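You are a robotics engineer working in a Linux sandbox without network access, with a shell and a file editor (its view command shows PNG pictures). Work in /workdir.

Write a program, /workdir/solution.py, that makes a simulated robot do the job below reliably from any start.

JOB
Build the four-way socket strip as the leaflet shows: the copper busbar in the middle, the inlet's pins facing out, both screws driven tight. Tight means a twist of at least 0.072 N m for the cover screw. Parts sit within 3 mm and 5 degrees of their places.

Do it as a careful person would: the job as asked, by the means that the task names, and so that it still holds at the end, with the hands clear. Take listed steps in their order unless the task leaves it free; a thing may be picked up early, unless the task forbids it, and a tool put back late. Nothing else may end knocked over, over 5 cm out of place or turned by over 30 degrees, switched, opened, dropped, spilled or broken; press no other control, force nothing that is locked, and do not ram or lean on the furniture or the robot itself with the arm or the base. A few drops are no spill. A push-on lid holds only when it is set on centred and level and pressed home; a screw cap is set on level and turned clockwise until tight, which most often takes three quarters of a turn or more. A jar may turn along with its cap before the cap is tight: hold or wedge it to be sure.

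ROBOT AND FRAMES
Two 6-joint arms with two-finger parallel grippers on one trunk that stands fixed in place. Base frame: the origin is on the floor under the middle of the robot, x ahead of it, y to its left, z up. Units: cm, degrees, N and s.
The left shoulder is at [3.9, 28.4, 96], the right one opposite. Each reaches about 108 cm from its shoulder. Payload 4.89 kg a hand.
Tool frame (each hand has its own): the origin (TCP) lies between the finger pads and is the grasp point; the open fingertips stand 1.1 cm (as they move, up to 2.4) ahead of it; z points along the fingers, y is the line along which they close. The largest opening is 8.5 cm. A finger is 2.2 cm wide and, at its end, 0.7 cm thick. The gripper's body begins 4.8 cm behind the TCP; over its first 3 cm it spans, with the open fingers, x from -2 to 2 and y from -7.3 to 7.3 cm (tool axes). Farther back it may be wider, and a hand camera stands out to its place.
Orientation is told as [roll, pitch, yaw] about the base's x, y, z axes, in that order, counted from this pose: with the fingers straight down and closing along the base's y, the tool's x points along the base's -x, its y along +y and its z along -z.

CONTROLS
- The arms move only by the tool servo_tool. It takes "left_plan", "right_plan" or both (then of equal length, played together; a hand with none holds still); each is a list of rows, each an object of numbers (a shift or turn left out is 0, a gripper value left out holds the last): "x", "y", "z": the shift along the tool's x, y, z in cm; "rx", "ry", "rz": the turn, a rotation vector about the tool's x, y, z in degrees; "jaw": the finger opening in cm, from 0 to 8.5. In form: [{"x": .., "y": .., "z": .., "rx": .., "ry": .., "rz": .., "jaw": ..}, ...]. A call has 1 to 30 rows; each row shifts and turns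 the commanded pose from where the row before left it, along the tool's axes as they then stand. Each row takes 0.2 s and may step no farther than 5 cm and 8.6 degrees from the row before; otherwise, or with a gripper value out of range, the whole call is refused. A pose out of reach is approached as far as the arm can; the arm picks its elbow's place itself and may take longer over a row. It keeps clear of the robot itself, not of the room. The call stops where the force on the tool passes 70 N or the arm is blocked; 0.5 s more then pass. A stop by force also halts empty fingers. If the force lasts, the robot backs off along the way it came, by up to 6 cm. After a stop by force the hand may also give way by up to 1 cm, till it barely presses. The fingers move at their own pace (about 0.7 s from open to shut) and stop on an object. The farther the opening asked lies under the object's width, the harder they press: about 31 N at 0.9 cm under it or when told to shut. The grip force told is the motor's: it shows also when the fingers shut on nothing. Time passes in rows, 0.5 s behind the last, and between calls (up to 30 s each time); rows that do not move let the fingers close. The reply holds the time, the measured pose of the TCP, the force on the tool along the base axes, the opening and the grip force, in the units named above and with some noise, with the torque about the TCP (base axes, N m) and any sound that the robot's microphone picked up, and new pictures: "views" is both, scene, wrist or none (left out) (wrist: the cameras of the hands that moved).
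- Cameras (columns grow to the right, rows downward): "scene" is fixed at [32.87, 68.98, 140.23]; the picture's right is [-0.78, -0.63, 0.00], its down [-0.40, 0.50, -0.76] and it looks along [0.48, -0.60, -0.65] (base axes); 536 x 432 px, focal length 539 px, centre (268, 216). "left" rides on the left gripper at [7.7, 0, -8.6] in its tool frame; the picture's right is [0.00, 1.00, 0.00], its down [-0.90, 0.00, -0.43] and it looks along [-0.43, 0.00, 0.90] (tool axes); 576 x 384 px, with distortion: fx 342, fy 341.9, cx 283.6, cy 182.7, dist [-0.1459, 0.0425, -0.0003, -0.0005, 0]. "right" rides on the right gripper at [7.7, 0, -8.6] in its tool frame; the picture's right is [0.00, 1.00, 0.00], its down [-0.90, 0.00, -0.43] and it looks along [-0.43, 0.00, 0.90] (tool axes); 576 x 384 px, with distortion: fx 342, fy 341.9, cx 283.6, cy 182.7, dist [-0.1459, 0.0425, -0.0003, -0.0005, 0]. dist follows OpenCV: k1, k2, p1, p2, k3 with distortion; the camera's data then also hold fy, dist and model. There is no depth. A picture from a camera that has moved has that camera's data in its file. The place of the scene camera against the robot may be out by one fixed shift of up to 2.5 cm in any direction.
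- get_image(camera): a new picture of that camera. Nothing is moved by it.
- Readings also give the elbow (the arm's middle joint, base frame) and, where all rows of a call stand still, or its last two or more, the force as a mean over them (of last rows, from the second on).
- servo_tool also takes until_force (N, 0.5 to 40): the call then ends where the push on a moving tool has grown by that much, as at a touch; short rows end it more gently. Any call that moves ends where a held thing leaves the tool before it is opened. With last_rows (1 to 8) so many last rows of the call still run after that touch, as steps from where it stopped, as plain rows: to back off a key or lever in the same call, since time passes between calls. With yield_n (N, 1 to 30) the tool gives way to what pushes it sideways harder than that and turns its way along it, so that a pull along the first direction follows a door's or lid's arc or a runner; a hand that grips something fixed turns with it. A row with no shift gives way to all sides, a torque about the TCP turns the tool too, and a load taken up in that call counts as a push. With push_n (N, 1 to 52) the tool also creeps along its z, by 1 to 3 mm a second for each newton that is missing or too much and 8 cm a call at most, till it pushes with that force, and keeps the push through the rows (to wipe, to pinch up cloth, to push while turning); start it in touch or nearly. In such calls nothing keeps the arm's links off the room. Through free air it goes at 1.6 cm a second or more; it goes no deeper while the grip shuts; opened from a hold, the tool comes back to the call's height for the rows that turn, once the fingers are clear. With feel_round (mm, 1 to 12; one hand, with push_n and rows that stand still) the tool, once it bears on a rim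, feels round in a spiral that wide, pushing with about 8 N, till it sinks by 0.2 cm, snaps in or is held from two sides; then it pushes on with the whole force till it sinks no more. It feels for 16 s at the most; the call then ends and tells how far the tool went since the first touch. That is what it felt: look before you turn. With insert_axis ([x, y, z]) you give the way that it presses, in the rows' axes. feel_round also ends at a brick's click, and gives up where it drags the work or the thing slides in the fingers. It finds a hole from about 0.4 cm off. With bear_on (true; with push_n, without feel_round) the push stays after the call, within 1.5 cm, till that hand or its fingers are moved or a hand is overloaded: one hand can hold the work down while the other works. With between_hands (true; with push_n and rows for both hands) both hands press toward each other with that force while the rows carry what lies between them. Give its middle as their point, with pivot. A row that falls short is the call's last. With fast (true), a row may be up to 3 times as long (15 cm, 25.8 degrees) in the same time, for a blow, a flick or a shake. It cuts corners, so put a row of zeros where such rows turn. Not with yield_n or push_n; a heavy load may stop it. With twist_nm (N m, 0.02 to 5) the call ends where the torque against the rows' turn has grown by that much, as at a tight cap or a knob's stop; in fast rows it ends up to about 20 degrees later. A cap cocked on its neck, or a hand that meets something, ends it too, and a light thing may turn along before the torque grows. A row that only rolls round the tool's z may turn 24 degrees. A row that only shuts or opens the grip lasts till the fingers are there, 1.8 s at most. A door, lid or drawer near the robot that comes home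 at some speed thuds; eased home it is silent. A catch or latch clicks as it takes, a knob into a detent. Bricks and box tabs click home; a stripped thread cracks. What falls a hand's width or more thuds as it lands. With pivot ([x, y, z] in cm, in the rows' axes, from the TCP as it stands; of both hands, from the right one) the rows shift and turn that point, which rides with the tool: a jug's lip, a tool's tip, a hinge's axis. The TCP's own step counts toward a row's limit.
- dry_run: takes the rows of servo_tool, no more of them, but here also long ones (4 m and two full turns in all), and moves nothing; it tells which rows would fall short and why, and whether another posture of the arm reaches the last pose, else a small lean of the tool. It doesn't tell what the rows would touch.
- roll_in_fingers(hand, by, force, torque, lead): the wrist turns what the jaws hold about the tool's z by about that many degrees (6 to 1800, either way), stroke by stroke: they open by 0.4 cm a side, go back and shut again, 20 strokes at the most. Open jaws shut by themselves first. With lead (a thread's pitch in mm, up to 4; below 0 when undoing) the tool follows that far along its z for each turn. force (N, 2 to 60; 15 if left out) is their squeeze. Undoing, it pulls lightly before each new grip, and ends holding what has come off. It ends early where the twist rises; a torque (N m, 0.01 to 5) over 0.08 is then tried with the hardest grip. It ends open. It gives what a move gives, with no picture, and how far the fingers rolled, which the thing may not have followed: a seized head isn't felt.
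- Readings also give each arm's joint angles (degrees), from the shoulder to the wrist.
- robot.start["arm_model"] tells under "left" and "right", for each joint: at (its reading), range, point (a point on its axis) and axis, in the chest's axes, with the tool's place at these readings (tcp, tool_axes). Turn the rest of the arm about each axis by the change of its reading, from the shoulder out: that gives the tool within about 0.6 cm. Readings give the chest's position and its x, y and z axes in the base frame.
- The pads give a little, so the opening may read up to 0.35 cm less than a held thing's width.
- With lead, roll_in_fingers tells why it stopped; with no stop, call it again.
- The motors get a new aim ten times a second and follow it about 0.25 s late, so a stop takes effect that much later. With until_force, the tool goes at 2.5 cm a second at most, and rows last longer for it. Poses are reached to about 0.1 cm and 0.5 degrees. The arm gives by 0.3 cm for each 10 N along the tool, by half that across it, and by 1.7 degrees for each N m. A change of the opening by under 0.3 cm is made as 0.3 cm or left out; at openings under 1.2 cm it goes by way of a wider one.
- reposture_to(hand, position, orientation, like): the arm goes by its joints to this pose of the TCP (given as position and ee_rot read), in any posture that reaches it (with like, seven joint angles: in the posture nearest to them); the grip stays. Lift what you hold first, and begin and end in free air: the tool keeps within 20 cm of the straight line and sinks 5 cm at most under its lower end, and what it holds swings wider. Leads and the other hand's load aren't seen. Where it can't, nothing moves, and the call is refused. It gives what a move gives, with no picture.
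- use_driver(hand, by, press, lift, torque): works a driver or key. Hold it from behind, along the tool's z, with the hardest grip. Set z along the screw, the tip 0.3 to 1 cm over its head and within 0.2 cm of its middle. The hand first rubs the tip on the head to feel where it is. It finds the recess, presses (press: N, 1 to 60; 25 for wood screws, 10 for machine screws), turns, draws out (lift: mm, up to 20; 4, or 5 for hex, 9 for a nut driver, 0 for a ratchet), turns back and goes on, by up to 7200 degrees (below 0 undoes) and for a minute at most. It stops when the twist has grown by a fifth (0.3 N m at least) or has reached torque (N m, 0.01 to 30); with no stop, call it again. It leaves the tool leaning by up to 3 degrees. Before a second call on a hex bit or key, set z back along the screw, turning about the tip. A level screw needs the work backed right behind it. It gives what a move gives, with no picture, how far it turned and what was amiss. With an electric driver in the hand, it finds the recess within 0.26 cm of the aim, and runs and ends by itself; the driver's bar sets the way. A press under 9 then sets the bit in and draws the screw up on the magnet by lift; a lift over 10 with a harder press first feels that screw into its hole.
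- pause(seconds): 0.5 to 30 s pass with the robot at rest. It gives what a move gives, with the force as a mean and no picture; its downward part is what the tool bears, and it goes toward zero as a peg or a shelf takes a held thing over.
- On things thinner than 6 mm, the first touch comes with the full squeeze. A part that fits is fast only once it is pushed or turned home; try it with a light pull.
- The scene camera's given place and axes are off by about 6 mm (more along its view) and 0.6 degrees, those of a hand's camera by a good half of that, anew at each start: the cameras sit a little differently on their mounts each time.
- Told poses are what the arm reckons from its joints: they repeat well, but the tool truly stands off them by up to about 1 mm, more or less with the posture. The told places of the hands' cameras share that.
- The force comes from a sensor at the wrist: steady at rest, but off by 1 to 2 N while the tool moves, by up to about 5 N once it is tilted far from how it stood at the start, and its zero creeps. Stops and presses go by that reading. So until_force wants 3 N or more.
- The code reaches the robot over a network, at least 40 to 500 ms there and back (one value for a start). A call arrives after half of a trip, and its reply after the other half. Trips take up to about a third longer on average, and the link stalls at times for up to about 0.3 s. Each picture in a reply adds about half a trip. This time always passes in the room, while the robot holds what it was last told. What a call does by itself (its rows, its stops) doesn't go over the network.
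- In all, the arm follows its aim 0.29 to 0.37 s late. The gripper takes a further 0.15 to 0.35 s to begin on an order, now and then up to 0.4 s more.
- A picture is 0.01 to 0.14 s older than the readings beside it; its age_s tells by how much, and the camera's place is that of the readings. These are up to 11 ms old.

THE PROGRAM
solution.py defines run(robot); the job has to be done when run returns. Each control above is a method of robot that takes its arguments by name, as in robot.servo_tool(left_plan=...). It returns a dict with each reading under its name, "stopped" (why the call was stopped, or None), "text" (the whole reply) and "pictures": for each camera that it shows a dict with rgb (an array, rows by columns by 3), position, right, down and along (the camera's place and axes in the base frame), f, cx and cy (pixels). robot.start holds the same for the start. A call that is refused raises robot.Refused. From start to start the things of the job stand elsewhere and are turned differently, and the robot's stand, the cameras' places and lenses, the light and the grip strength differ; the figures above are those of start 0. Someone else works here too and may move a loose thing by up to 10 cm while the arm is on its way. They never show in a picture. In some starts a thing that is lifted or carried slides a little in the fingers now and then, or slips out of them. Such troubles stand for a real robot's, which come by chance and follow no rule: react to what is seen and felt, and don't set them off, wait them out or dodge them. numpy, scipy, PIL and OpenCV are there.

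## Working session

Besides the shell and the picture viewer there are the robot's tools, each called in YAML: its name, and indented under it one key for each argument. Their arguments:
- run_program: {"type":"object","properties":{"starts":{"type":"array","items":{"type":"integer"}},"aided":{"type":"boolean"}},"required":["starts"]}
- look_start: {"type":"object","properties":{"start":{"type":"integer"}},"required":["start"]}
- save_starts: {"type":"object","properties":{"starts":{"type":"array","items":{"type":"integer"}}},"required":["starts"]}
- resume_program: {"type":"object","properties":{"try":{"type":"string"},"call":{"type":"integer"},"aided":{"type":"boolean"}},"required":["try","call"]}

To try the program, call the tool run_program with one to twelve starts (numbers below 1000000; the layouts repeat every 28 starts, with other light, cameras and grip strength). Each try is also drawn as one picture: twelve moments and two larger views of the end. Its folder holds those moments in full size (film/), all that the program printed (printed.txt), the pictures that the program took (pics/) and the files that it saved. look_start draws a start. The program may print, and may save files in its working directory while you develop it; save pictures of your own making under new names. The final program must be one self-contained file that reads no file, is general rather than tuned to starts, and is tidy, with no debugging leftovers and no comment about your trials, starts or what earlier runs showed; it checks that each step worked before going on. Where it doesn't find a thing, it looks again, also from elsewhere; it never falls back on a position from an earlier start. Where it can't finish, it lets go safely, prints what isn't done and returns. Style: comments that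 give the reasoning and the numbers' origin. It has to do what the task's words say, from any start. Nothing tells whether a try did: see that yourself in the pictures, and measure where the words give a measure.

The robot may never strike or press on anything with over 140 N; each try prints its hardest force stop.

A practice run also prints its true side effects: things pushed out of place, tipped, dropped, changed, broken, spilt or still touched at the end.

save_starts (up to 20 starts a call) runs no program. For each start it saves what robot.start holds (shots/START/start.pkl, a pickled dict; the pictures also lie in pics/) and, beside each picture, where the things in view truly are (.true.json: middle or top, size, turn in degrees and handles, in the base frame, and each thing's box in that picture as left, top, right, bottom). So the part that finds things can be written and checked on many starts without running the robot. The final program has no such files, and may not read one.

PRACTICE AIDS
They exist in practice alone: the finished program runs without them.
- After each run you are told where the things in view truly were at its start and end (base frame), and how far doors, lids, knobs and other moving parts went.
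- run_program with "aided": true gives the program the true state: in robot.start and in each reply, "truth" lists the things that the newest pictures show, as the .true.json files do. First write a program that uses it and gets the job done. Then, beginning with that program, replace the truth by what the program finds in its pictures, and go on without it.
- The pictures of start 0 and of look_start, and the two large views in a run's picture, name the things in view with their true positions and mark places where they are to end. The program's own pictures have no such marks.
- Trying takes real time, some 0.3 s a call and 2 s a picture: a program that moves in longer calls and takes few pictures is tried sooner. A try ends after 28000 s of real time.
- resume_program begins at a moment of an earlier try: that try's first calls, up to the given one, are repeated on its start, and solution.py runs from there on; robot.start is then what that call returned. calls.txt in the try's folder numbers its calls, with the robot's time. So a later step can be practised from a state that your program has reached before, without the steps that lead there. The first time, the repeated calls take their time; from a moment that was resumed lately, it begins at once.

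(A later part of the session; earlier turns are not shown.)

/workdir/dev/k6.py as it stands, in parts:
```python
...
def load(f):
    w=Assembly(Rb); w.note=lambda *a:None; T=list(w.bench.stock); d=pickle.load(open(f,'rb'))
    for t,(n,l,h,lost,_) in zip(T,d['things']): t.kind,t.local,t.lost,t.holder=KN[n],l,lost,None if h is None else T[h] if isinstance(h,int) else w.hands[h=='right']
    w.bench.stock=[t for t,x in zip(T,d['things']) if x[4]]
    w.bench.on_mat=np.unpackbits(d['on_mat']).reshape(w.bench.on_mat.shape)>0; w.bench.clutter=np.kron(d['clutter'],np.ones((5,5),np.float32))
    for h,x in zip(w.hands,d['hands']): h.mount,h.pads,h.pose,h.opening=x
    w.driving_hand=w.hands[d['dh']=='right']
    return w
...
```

```bash
cd /workdir && cat src/80_worker.py
```

```text
# ---------------------------------------------------------------------------------------------
# Looking, taking and setting down
# ---------------------------------------------------------------------------------------------

EASY_REACH = 84  # from a shoulder, over the bench; upright fingers reach 90, and leaning ones 106
SLIGHT_TURNS = np.array([0, -12, 12, -24, 24])
HEADROOM = 3.0  # under what is carried: it may slide down in the fingers by the length that they hold
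MEETING_PLACE = (68, 0, BENCH_TOP + 14)  # of the hands: between them, and well inside the bench's edge


class Worker:
    """What the two hands can do on the bench. One works at a time, while the other is parked."""

    def __init__(self, robot):
        self.robot, self.bench = robot, Bench()
        self.hands = [Hand(robot, "left"), Hand(robot, "right")]
        self.vain_searches = 0

    def travel(self, hand, goal, jaw=None):
        """Takes the hand from a pose above the things to another, as low as there is room."""
        for other in self.hands:
            if other is not hand and other.is_out and goal is not hand.park and not self.bench.carried_by(other):
                self.travel(other, other.park)
        load = self.bench.carried_by(hand)
        obstacles, start = self.bench.obstacles(*self.hands), hand.pose
        carried = np.vstack([np.empty((0, 3))] + [apply(inverse(start) @ t.pose, t.kind.points[::3]) for t in load])
        (yaw, tilt), (end_yaw, end_tilt) = yaw_and_tilt(start), yaw_and_tilt(goal)
        short = wrap(end_yaw - yaw)
        turns = short, short - math.copysign(360, short)
        for height, turn in itertools.product(BENCH_TOP + np.arange(8, 44, 4), turns):
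            stations = np.array([[*start[:3, 3], yaw, tilt], [*start[:2, 3], max(start[2, 3], height), yaw, tilt],
                                 [*goal[:2, 3], max(goal[2, 3], height), yaw + turn, end_tilt],
                                 [*goal[:3, 3], yaw + turn, end_tilt]])
            legs = []
            for a, b in zip(stations, stations[1:]):
                count = math.ceil(max(length((b - a)[:3]) / 3.2, length((b - a)[3:]) / 6.5))
                legs.append([hand.within_reach(tool_pose(s[:3], *s[3:])) for s in np.linspace(a, b, count + 1)[1:]])
            rolls = [hand.posture(T)[1] for T in [start] + sum(legs, [])]
            limit = max(hand.ROLL_LIMIT, abs(rolls[0])) + 3
            if (np.abs(np.diff(rolls, append=rolls[-1])) < 90).all() and max(map(abs, rolls)) < limit and all(
                    obstacles.admit(hand, T, opening, 1.5, 1.0) and obstacles.clear_of(apply(T, carried), 1.5, HEADROOM)
                    for T in legs[1] for opening in {hand.opening, jaw or hand.opening}):
                hand.go(*sum(legs, [])[:-1], goal, step=4.5, jaw=jaw)
                return
        raise Setback("there is no free way for the hand")

    def viewpoints(self, hand, point, distance):
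        """Poses from which the hand's camera looks at a point."""
        obstacles = self.bench.obstacles()
        for yaw, tilt in itertools.product(range(-180, 180, 30), (0, -20, 20, 40)):
            T = tool_pose((0, 0, 0), yaw, tilt)
            T = shifted(T, point - apply(T @ hand.mount, distance * UP))
            if hand.reaches(T, 2) and obstacles.admit(hand, T, 8.5, 1.5, 2.5):
                yield T

    def look_round(self, point, count, distance, hands=None):
        """Views of a point from sides as different as can be reached."""
        for distance in distance + np.arange(0, 30, 5):
            poses, hand = max((([*self.viewpoints(hand, point, distance)], hand) for hand in hands or self.hands),
                              key=lambda found: len(found[0]) + 5 * found[1].is_out)
            if len(poses) >= 2 * count:
                break
        chosen = []
        for _ in range(min(count, len(poses))):
            chosen.append(max(poses, key=lambda T: min([length(rotvec(inverse(T) @ other)) for other in chosen] + [100])
                              - 0.1 * length(rotvec(inverse(T) @ hand.pose))))
        chosen.sort(key=lambda T: hand.posture(T)[1] * (1 if hand.posture(hand.pose)[1] < 0 else -1))
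        views = []
        for T in chosen:
            self.travel(hand, T, jaw=8.5)
            views.append(hand.look())
        return views

    def overview(self, aside=0):
        """Views of the whole bench from 30 cm above it, four from each hand."""
        views = []
        for hand in self.hands:
            outer, inner = (36, 10) if hand.side > 0 else (-44, -16)
            for x, y, tilt in ((61, outer, 0), (61, inner, 0), (81, inner, -6), (81, outer, -6)):
                T = tool_pose((x - abs(aside) / 3, y + aside, BENCH_TOP + 30), -aside, tilt)
                self.travel(hand, hand.within_reach(T), jaw=8.5)
                views.append(hand.look())
        return views

    def look_for(self, things, least):
        """Seeks each thing from close by, around the place where it was last."""
        for thing in things:
            thing.lose()
            middle = np.r_[np.clip(thing.middle[:2], *WORK_AREA.T), BENCH_TOP]
            views = self.look_round(middle, 3, 22 + thing.kind.radius / 2)
            self.bench.review(views)
            area = middle[:2, None] + np.array([-1, 1]) * (STRAYING + 3 + thing.kind.radius)
            self.bench.take_stock(views, area, least, fallen=True)
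            self.note("looked for", thing.kind.name, least, thing.lost or (_f(thing.quality), _f(thing.pose)), [t.kind.name for t in self.bench.lost])  # DEV

    def search_bench(self):
        """Seeks the lost things all over the bench, from other places each time."""
        for aside in (0, 10, -10):
            sought = self.bench.lost
            if sought:
                self.bench.take_stock(self.overview(aside), fallen=True)
                self.look_for([thing for thing in sought if not thing.lost], 0.3)
        self.bench.stock = [thing for thing in self.bench.stock  # the job can be done without those two
                            if not (thing.lost and thing.kind in (RACK, SCREW_BLOCK))]
        if self.bench.lost:
            self.vain_searches += 1
            raise Setback(f"the {self.bench.lost[0].kind.name} is nowhere to be seen")

    def find_lost(self):
        self.look_for(self.bench.lost, 0.42)
        self.search_bench()

    def confirm(self, thing, views):
        """Corrects a thing's pose by these views, and tells whether it still is about where it was."""
        kind, before, others = thing.kind, thing.pose, self.bench.others(thing)
        start = right_way_round(kind, before, views, others)
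        fits = [fit(self.bench.shape_of(thing), start, views, ON_BENCH, others, doubt) for doubt in (0, 0.7)]
        T, quality = max(fits, key=lambda found: found[1] - 0.1 * length((found[0] - start)[:3, 3]))
        self.note("confirm", kind.name, quality, inverse(before) @ T, *[f[1] for f in fits])  # DEV
        if quality < 0.3:
            thing.lose()
            raise Setback(f"the {kind.name} is no longer where it was")
        if kind is LENS and T[2, 2] > 0.9:  # it is round, so its yaw means nothing
            T = T @ flat(0, 0, 0, yaw_of(before) - yaw_of(T))
        thing.put(right_way_round(kind, T, views, others))
        return length((T - before)[:3, 3]) < 0.8 and length(rotvec(inverse(before) @ thing.pose)) < 12

    def take(self, thing, grasp, lift=True):
        """Picks a thing up, unless a last look shows it elsewhere. Tells whether it did."""
        hand = grasp.hand
        self.travel(hand, hand.within_reach(raised(thing.pose @ grasp.tool, 7)), jaw=grasp.opening)
        if not self.confirm(thing.root, [hand.look()]):
            return False
        target = thing.pose @ grasp.tool
        on_mat = apply(target, hand_points(round(grasp.width, 1)))[:, 2].min() < BENCH_TOP + 0.1
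        thing.missed_with.append(target)  # until it proves good
        hand.go(raised(target, 4.5))
        hand.lower(target, *((0.3, 0.1) if on_mat else (0, 0.2)))
        if hand.pose[2, 3] > target[2, 3] + 0.25:
            thing.root.lose()
            raise Setback(f"the fingers met something on the way to the {thing.kind.name}")
        hand.grip()
        if thing.first_taken_at is None:
            thing.first_taken_at = thing.pose
        # The jaws centre and square the thing; its other offsets stay as they were on the bench.
        miss = target[:3, :3].T @ ((target - hand.pose)[:3, 3] * (1, 1, not on_mat))
        thing.put(hand.pose @ pose(miss * (1, 0, 1)) @ grasp.held, hand)
        self.note("gripped", thing.kind.name, hand.opening, grasp.width, inverse(hand.pose) @ target)  # DEV
        if lift:
            hand.rise(9 if thing.kind is DRIVER else 4.5)
        if not max(0.08, grasp.width - 0.35) < hand.opening < grasp.width + 0.6:
            raise Setback(f"the {thing.kind.name} is not in the jaws as it should be")
        thing.missed_with.clear()
        return True

    def fetch(self, thing, plan, hands):
        """Gets a thing into one of these hands with a grasp made by `plan`, moving it first if none suits."""
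        for _ in range(7):
            grasp = plan()
            self.note("plan", thing.kind.name, grasp)  # DEV
            if not grasp:
                self.bring_near(thing.root, plan, hands)
            elif self.take(thing, grasp):
                return grasp
        raise Setback(f"the {thing.kind.name} could not be taken")

    def measure_held(self, thing, view):
        """Finds how a thing sits in the jaws. A slide down can be allowed for, but no other shift."""
        hand = thing.holder
        pads = hand.pose @ hand.pads
        T, quality = fit_in_jaws(thing.kind, thing.pose, view, self.bench.others(thing), pads)
        self.note("held", thing.kind.name, quality, inverse(pads) @ T @ inverse(thing.pose) @ pads)  # DEV
        across = (apply(T, thing.kind.middle) - thing.middle) @ pads[:3, :2]
        if quality < 0.28 or (length(across) > 0.22 and thing.kind is not DRIVER):
            raise Setback(f"the {thing.kind.name} has shifted in the fingers")
        thing.put(T, hand)

    def let_go(self, thing, T, holder=None):
        hand = thing.holder
        hand.set_jaw(hand.opening + RELEASE)
        thing.put(T, holder)
        hand.rise(7)

    def set_down(self, thing, goal):
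        hand, target = thing.holder, goal @ inverse(thing.local)
        self.travel(hand, hand.within_reach(raised(target, 4.5)))
        hand.lower(target, 0.8)
        self.note("set down", hand.pose[2, 3] - target[2, 3])  # DEV
        self.let_go(thing, goal)

    def open_places(self, thing, rest, hands, suits=lambda T: True):
        """Places for a thing with room around it, within easy reach of these hands if possible."""
        def beyond_reach(points):
            return 0.5 * sum(np.maximum(length(points.mean(2) - hand.shoulder[:2]) - EASY_REACH, 0) for hand in hands)

        yaws = yaw_of(thing.pose) + SLIGHT_TURNS if thing.kind in LOADED else range(0, 360, 30)
        places = []
        for enough in (3.5, 8, 14):  # a leaning hand needs room for its whole length
            places += [T for _, T in self.bench.free_places(thing, rest, yaws, beyond_reach, enough) if suits(T)]
            if len(places) > (0 if thing.kind in LOADED else 3):
                break
        return places if thing.kind in LOADED else [alike for T in places for alike in thing.kind.alike(T)]

    def put_aside(self, thing):
        """Sets a held thing down on the bench in any way that it can lie; failing that, leaning toward one."""
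        hand, obstacles = thing.holder, self.bench.obstacles(thing)
        for lean, rest in itertools.product((0, 30, -30), thing.kind.rests):
            for goal in self.open_places(thing, rest, [hand]):
                goal = turned(goal, lean * (goal @ inverse(thing.local))[:3, 1], apply(goal, thing.kind.middle))
                goal = raised(goal, BENCH_TOP - apply(goal, thing.kind.hull)[:, 2].min())
                there = goal @ inverse(thing.local)
                if (hand.can_work_at(there)
                        and obstacles.admit(hand, raised(there, 0.5), hand.opening + RELEASE, 0.3, 0)):
                    return self.set_down(thing, goal)
        raise Setback(f"there is no place to put the {thing.kind.name} down")

    def can_slide(self, thing, grasp):
        obstacles = self.bench.obstacles(thing)
        return thing.kind in LOADED and all(
            obstacles.clear_of(apply(T, thing.kind.points), 0.3, 0)
            and obstacles.admit(grasp.hand, T @ inverse(grasp.held), grasp.width, 0.3, 0.12)
            for T in on_the_way(thing.pose, grasp.goal, 20))

    def move(self, thing, goals):
        """Takes a thing to one of these poses on the bench; tells whether any grasp allows that."""
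        for skews in ((0,), SKEWS) if goals else ():
            grasp = plan_grasp(self.bench, self.hands, thing, goals, ANY_TILT, skews)
            if not grasp:
                continue
            slides = self.can_slide(thing, grasp)
            tips_over = angle_between(thing.pose[2, :3], grasp.goal[2, :3]) > 30
            self.note("move", thing.kind.name, grasp, slides)  # DEV
            if not self.take(thing, grasp, lift=not slides):
                return True
            if slides:
                grasp.hand.go(grasp.goal @ inverse(thing.local), step=0.8)
                self.let_go(thing, grasp.goal)
            else:
                self.set_down(thing, grasp.goal)
            if tips_over:
                self.look_for([thing], 0.3)
                self.search_bench()
            return True
        return False

    def meeting(self, thing, taker):
        """Where a long thing, held by its side, can be taken by its top: the hands lean toward each other.

        Gives the giver's pose, the taker's in the thing's frame, and the width that the taker grips.
        """
        giver, handles, found = thing.holder, thing.kind.handles, []
        for yaw, lean, flip, (frame, size) in itertools.product(range(0, 360, 20), (-45, 45), (0, 180), handles):
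            T = flat(*MEETING_PLACE, yaw) @ pose(turn=lean * X) @ pose(-thing.kind.middle)
            grip = frame @ tool_pose((0, 0, tip_reach(size[1]) - 0.1 * size[2]), flip)
            poses = {giver: T @ inverse(thing.local), taker: T @ grip}
            if frame[2, 2] > 0.9 and all(hand.reaches(at, 5) and at[2, 2] < -0.5 and at[1, 2] * hand.side < -0.5
                                         for hand, at in poses.items()):
                giving, taking = (apply(at, hand_points(6.0)) for at in poses.values())
                if KDTree(giving).query(taking)[0].min() > 1.5:
                    effort = sum(abs(hand.posture(at)[1]) for hand, at in poses.items()) + 10 * abs(frame[0, 3])
                    found.append((effort, poses[giver], grip, size[1]))
        if not found:
            raise Setback(f"the hands cannot pass the {thing.kind.name} to each other")
        return min(found, key=lambda meeting: meeting[0])[1:]

    def hand_over(self, thing):
        giver, kind = thing.holder, thing.kind
        taker = next(hand for hand in self.hands if hand is not giver)
        for last_try in (False, True):
            giving, grip, width = self.meeting(thing, taker)
            self.travel(giver, giving)
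            self.travel(taker, thing.pose @ grip @ pose((0, 0, -14)), jaw=min(width + 3, 8.5))
            try:
                taker.back_off(-9)
                views = [taker.look()]
                spread = 0.3, 0.1, 0.3, 0.1, 8, 0.1  # it may have shifted and swung between the pads
                T, quality = fit(kind, thing.pose, views, spread, (), 0.7, giver.pose @ giver.pads)
                self.note("offered", quality, inverse(thing.pose) @ T, len(kind.marks) and mark_contrast(kind, T, views, ()))  # DEV
                thing.put(T if quality > 0.3 else thing.pose, giver)
                if len(kind.marks) and mark_contrast(kind, thing.pose, views, ()) < 0.25 and not last_try:
                    thing.put(thing.pose @ turned(np.eye(4), 180 * X, kind.middle), giver)  # that was its underside
                    continue
                taker.go(thing.pose @ grip, step=0.6)
                taker.grip()
                if taker.opening > 0.08:
                    thing.put(thing.pose, taker)
                    return giver.set_jaw(giver.opening + 2)
            finally:
                (taker if thing.holder is giver else giver).back_off(14)
        raise Setback(f"the other hand missed the {kind.name}")

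    def stand_up(self, thing):
        """Stands a thing that is too long for the jaws up from its side; tells whether any grasp allows that."""
        grasp = plan_grasp(self.bench, self.hands, thing, [raised(thing.pose, 8)], UPRIGHT)
        if grasp and self.take(thing, grasp):
            self.hand_over(thing)
            self.put_aside(thing)
            self.look_for([thing], 0.3)
            self.search_bench()
        return grasp is not None

    def hooks(self, cover, thing, pull):
        """Poses of the hollow cover with its closed end behind a thing, from which it can be pulled that far."""
        out = min(((thing.middle - hand.shoulder)[:2] for hand in self.hands), key=length)
        with_it, without_it = self.bench.obstacles(cover), self.bench.obstacles(cover, thing)
        for turn in (0, -15, 15, -30, 30, -45, 45):
            heading = flat(*thing.middle[:2], BENCH_TOP, math.degrees(math.atan2(out[1], out[0])) + turn)
            behind = apply(inverse(heading) @ thing.pose, thing.kind.hull)[:, 0].max() + 1
            for height in (0, 0.8, 1.5):  # the cover slopes by 15 degrees, so that only this end is low
                hook = heading @ pose((behind, 0, height), 15 * Y) @ pose(-COVER.hull[:, 0].max() * X)
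                edges = apply(hook, COVER.points)
                if with_it.clear_of(edges, 0.3, 0) and all(without_it.clear_of(edges - way * heading[:3, 0], 0.3, 0)
                                                           for way in range(pull + 1)):
                    yield hook
                    break

    def rake_in(self, thing):
        """Draws a thing that is out of reach nearer with the cover; tells whether there is a way to."""
        def back(hook):
            return -unit(hook[:3, 0] * (1, 1, 0))

        def allows(hand, there, hook):
            return all(obstacles.admit(hand, shifted(there, way * back(hook)), 6, 0.3, 1) for way in range(pull, 0, -4))

        cover = self.bench.all(COVER)[0]
        pull = next((pull for pull in (14, 10, 6) if [*self.hooks(cover, thing, pull)]), 0)
        if cover.holder or thing is cover or not pull:
            return False
        hooks, obstacles = [*self.hooks(cover, thing, pull)], self.bench.obstacles(cover, thing)
        plan = functools.partial(plan_grasp, self.bench, self.hands, cover, hooks, allows=allows)
        hand, *_, hook = self.fetch(cover, plan, self.hands)
        self.travel(hand, shifted(hook @ inverse(cover.local), 7 * UP + 3 * back(hook)))
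        self.measure_held(cover, hand.look())
        hooked = hook @ inverse(cover.local)
        hand.descend(raised(hooked, 4.5), hooked)
        self.note("hooked", inverse(hooked) @ hand.pose, hand.force, pull)  # DEV
        hand.go(shifted(hooked, pull * back(hook)), step=0.8)
        thing.put(shifted(thing.pose, pull * back(hook)))
        hand.rise(7)
        self.put_aside(cover)
        self.look_for([thing], 0.3)
        self.search_bench()
        return True

    def make_room(self, thing):
        """Moves a neighbour out of the fingers' way, unless it is one of the fixtures; tells whether it did."""
        outline = KDTree(apply(thing.pose, thing.kind.points)[:, :2])
        gaps = {other: outline.query(apply(other.pose, other.kind.points)[:, :2])[0].min()
                for other in self.bench.things
                if not (other is thing or other.holder or other.kind in (RACK, SCREW_BLOCK, DRIVER_BLOCK))}
        return any(self.move(other, self.open_places(other, other.kind.rests[0], self.hands))
                   for other in sorted(gaps, key=gaps.get) if gaps[other] < 3)

    def bring_near(self, thing, plan, hands):
        """Moves a thing that is too far, hemmed in or tipped over to where `plan` finds a grasp.

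        Failing that, it is turned onto a side, from which it may be stood up, or at least brought nearer.
        """
        def suits(goal):
            before = thing.pose
            thing.put(goal)
            grasp = plan()
            thing.put(before)
            return grasp is not None

        if thing.kind in (COPPER, BRASS, COVER) and abs(thing.pose[2, 2]) < 0.5 and self.stand_up(thing):
            return
        usual, *tipped = thing.kind.rests
        if not (self.move(thing, self.open_places(thing, usual, hands, suits))
                or any(self.move(thing, self.open_places(thing, rest, hands)) for rest in tipped or [usual])
                or self.rake_in(thing) or self.make_room(thing)):
            thing.lose()
            raise Setback(f"no hand can take the {thing.kind.name} where it lies")
```

resume_program:
  try: "067_start201"
  call: 593
  aided: true

```text
start 201: the program ran to its end; ended at 2967 s after 359 calls; force stops 0; side effects: none; picture: runs/068_start201/film.png
truly, at the start (base frame, cm): strip base middle [70.7, -13.5, 75.7], turned -121.0 degrees; brass busbar middle [70.0, 19.7, 75.2], turned -90.0 degrees; copper busbar middle [88.9, 14.0, 74.8], turned 21.0 degrees; brass busbar middle [73.6, 19.7, 75.2], turned -90.0 degrees; socket insert middle [95.2, 36.8, 75.1], turned -140.0 degrees; safety shutter middle [77.6, -33.1, 74.5], turned 161.0 degrees; socket insert middle [84.7, 21.7, 75.1], turned 159.0 degrees; safety shutter middle [63.3, -33.2, 74.5], turned -76.0 degrees; socket insert middle [71.8, 44.6, 75.1], turned 151.0 degrees; safety shutter middle [64.1, -38.5, 74.5], turned 133.0 degrees; socket insert middle [99.6, 23.1, 75.1], turned -70.0 degrees; safety shutter middle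 [71.3, -32.1, 74.5], turned -91.0 degrees; power inlet middle [62.8, -43.8, 75.2], turned -3.0 degrees; overload cutout middle [72.8, -40.5, 75.8], turned -101.0 degrees; surge block middle [93.5, -13.5, 75.1], turned 68.0 degrees; rocker unit middle [75.5, -45.3, 75.9], turned 3.0 degrees
truly, at the end (base frame, cm): strip base middle [73.8, -14.8, 75.7], turned -119.0 degrees; brass busbar middle [70.3, -18.3, 75.2], turned -119.0 degrees; copper busbar middle [71.5, -18.9, 75.2], turned 61.0 degrees; brass busbar middle [72.7, -19.6, 75.2], turned -119.0 degrees; socket insert middle [70.4, -20.9, 75.5], turned -119.0 degrees; socket insert middle [68.3, -24.7, 75.5], turned 61.0 degrees; socket insert middle [74.6, -13.2, 75.5], turned 61.0 degrees; socket insert middle [72.6, -17.0, 75.5], turned -119.0 degrees; surge block middle [80.8, -4.7, 75.5], turned 61.0 degrees; rocker unit middle [78.4, -6.8, 76.4], turned 62.0 degrees; strip cover middle [73.8, -14.7, 76.3], turned -119.0 degrees; cover screw middle [76.8, -9.4, 77.1], turned -170.0 degrees
Setback in closing the cover: the cover does not go down
Setback in closing the cover: the cover does not go down
Setback in closing the cover: the cover does not go down
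Setback in closing the cover: the cover does not go down
A screw is tight: it resists 0.13 N m after 4.3 turns.
A screw is tight: it resists 0.13 N m after 5.6 turns.
The strip is built, and the screwdriver is back in its block.
end 2967.2 360 84
```

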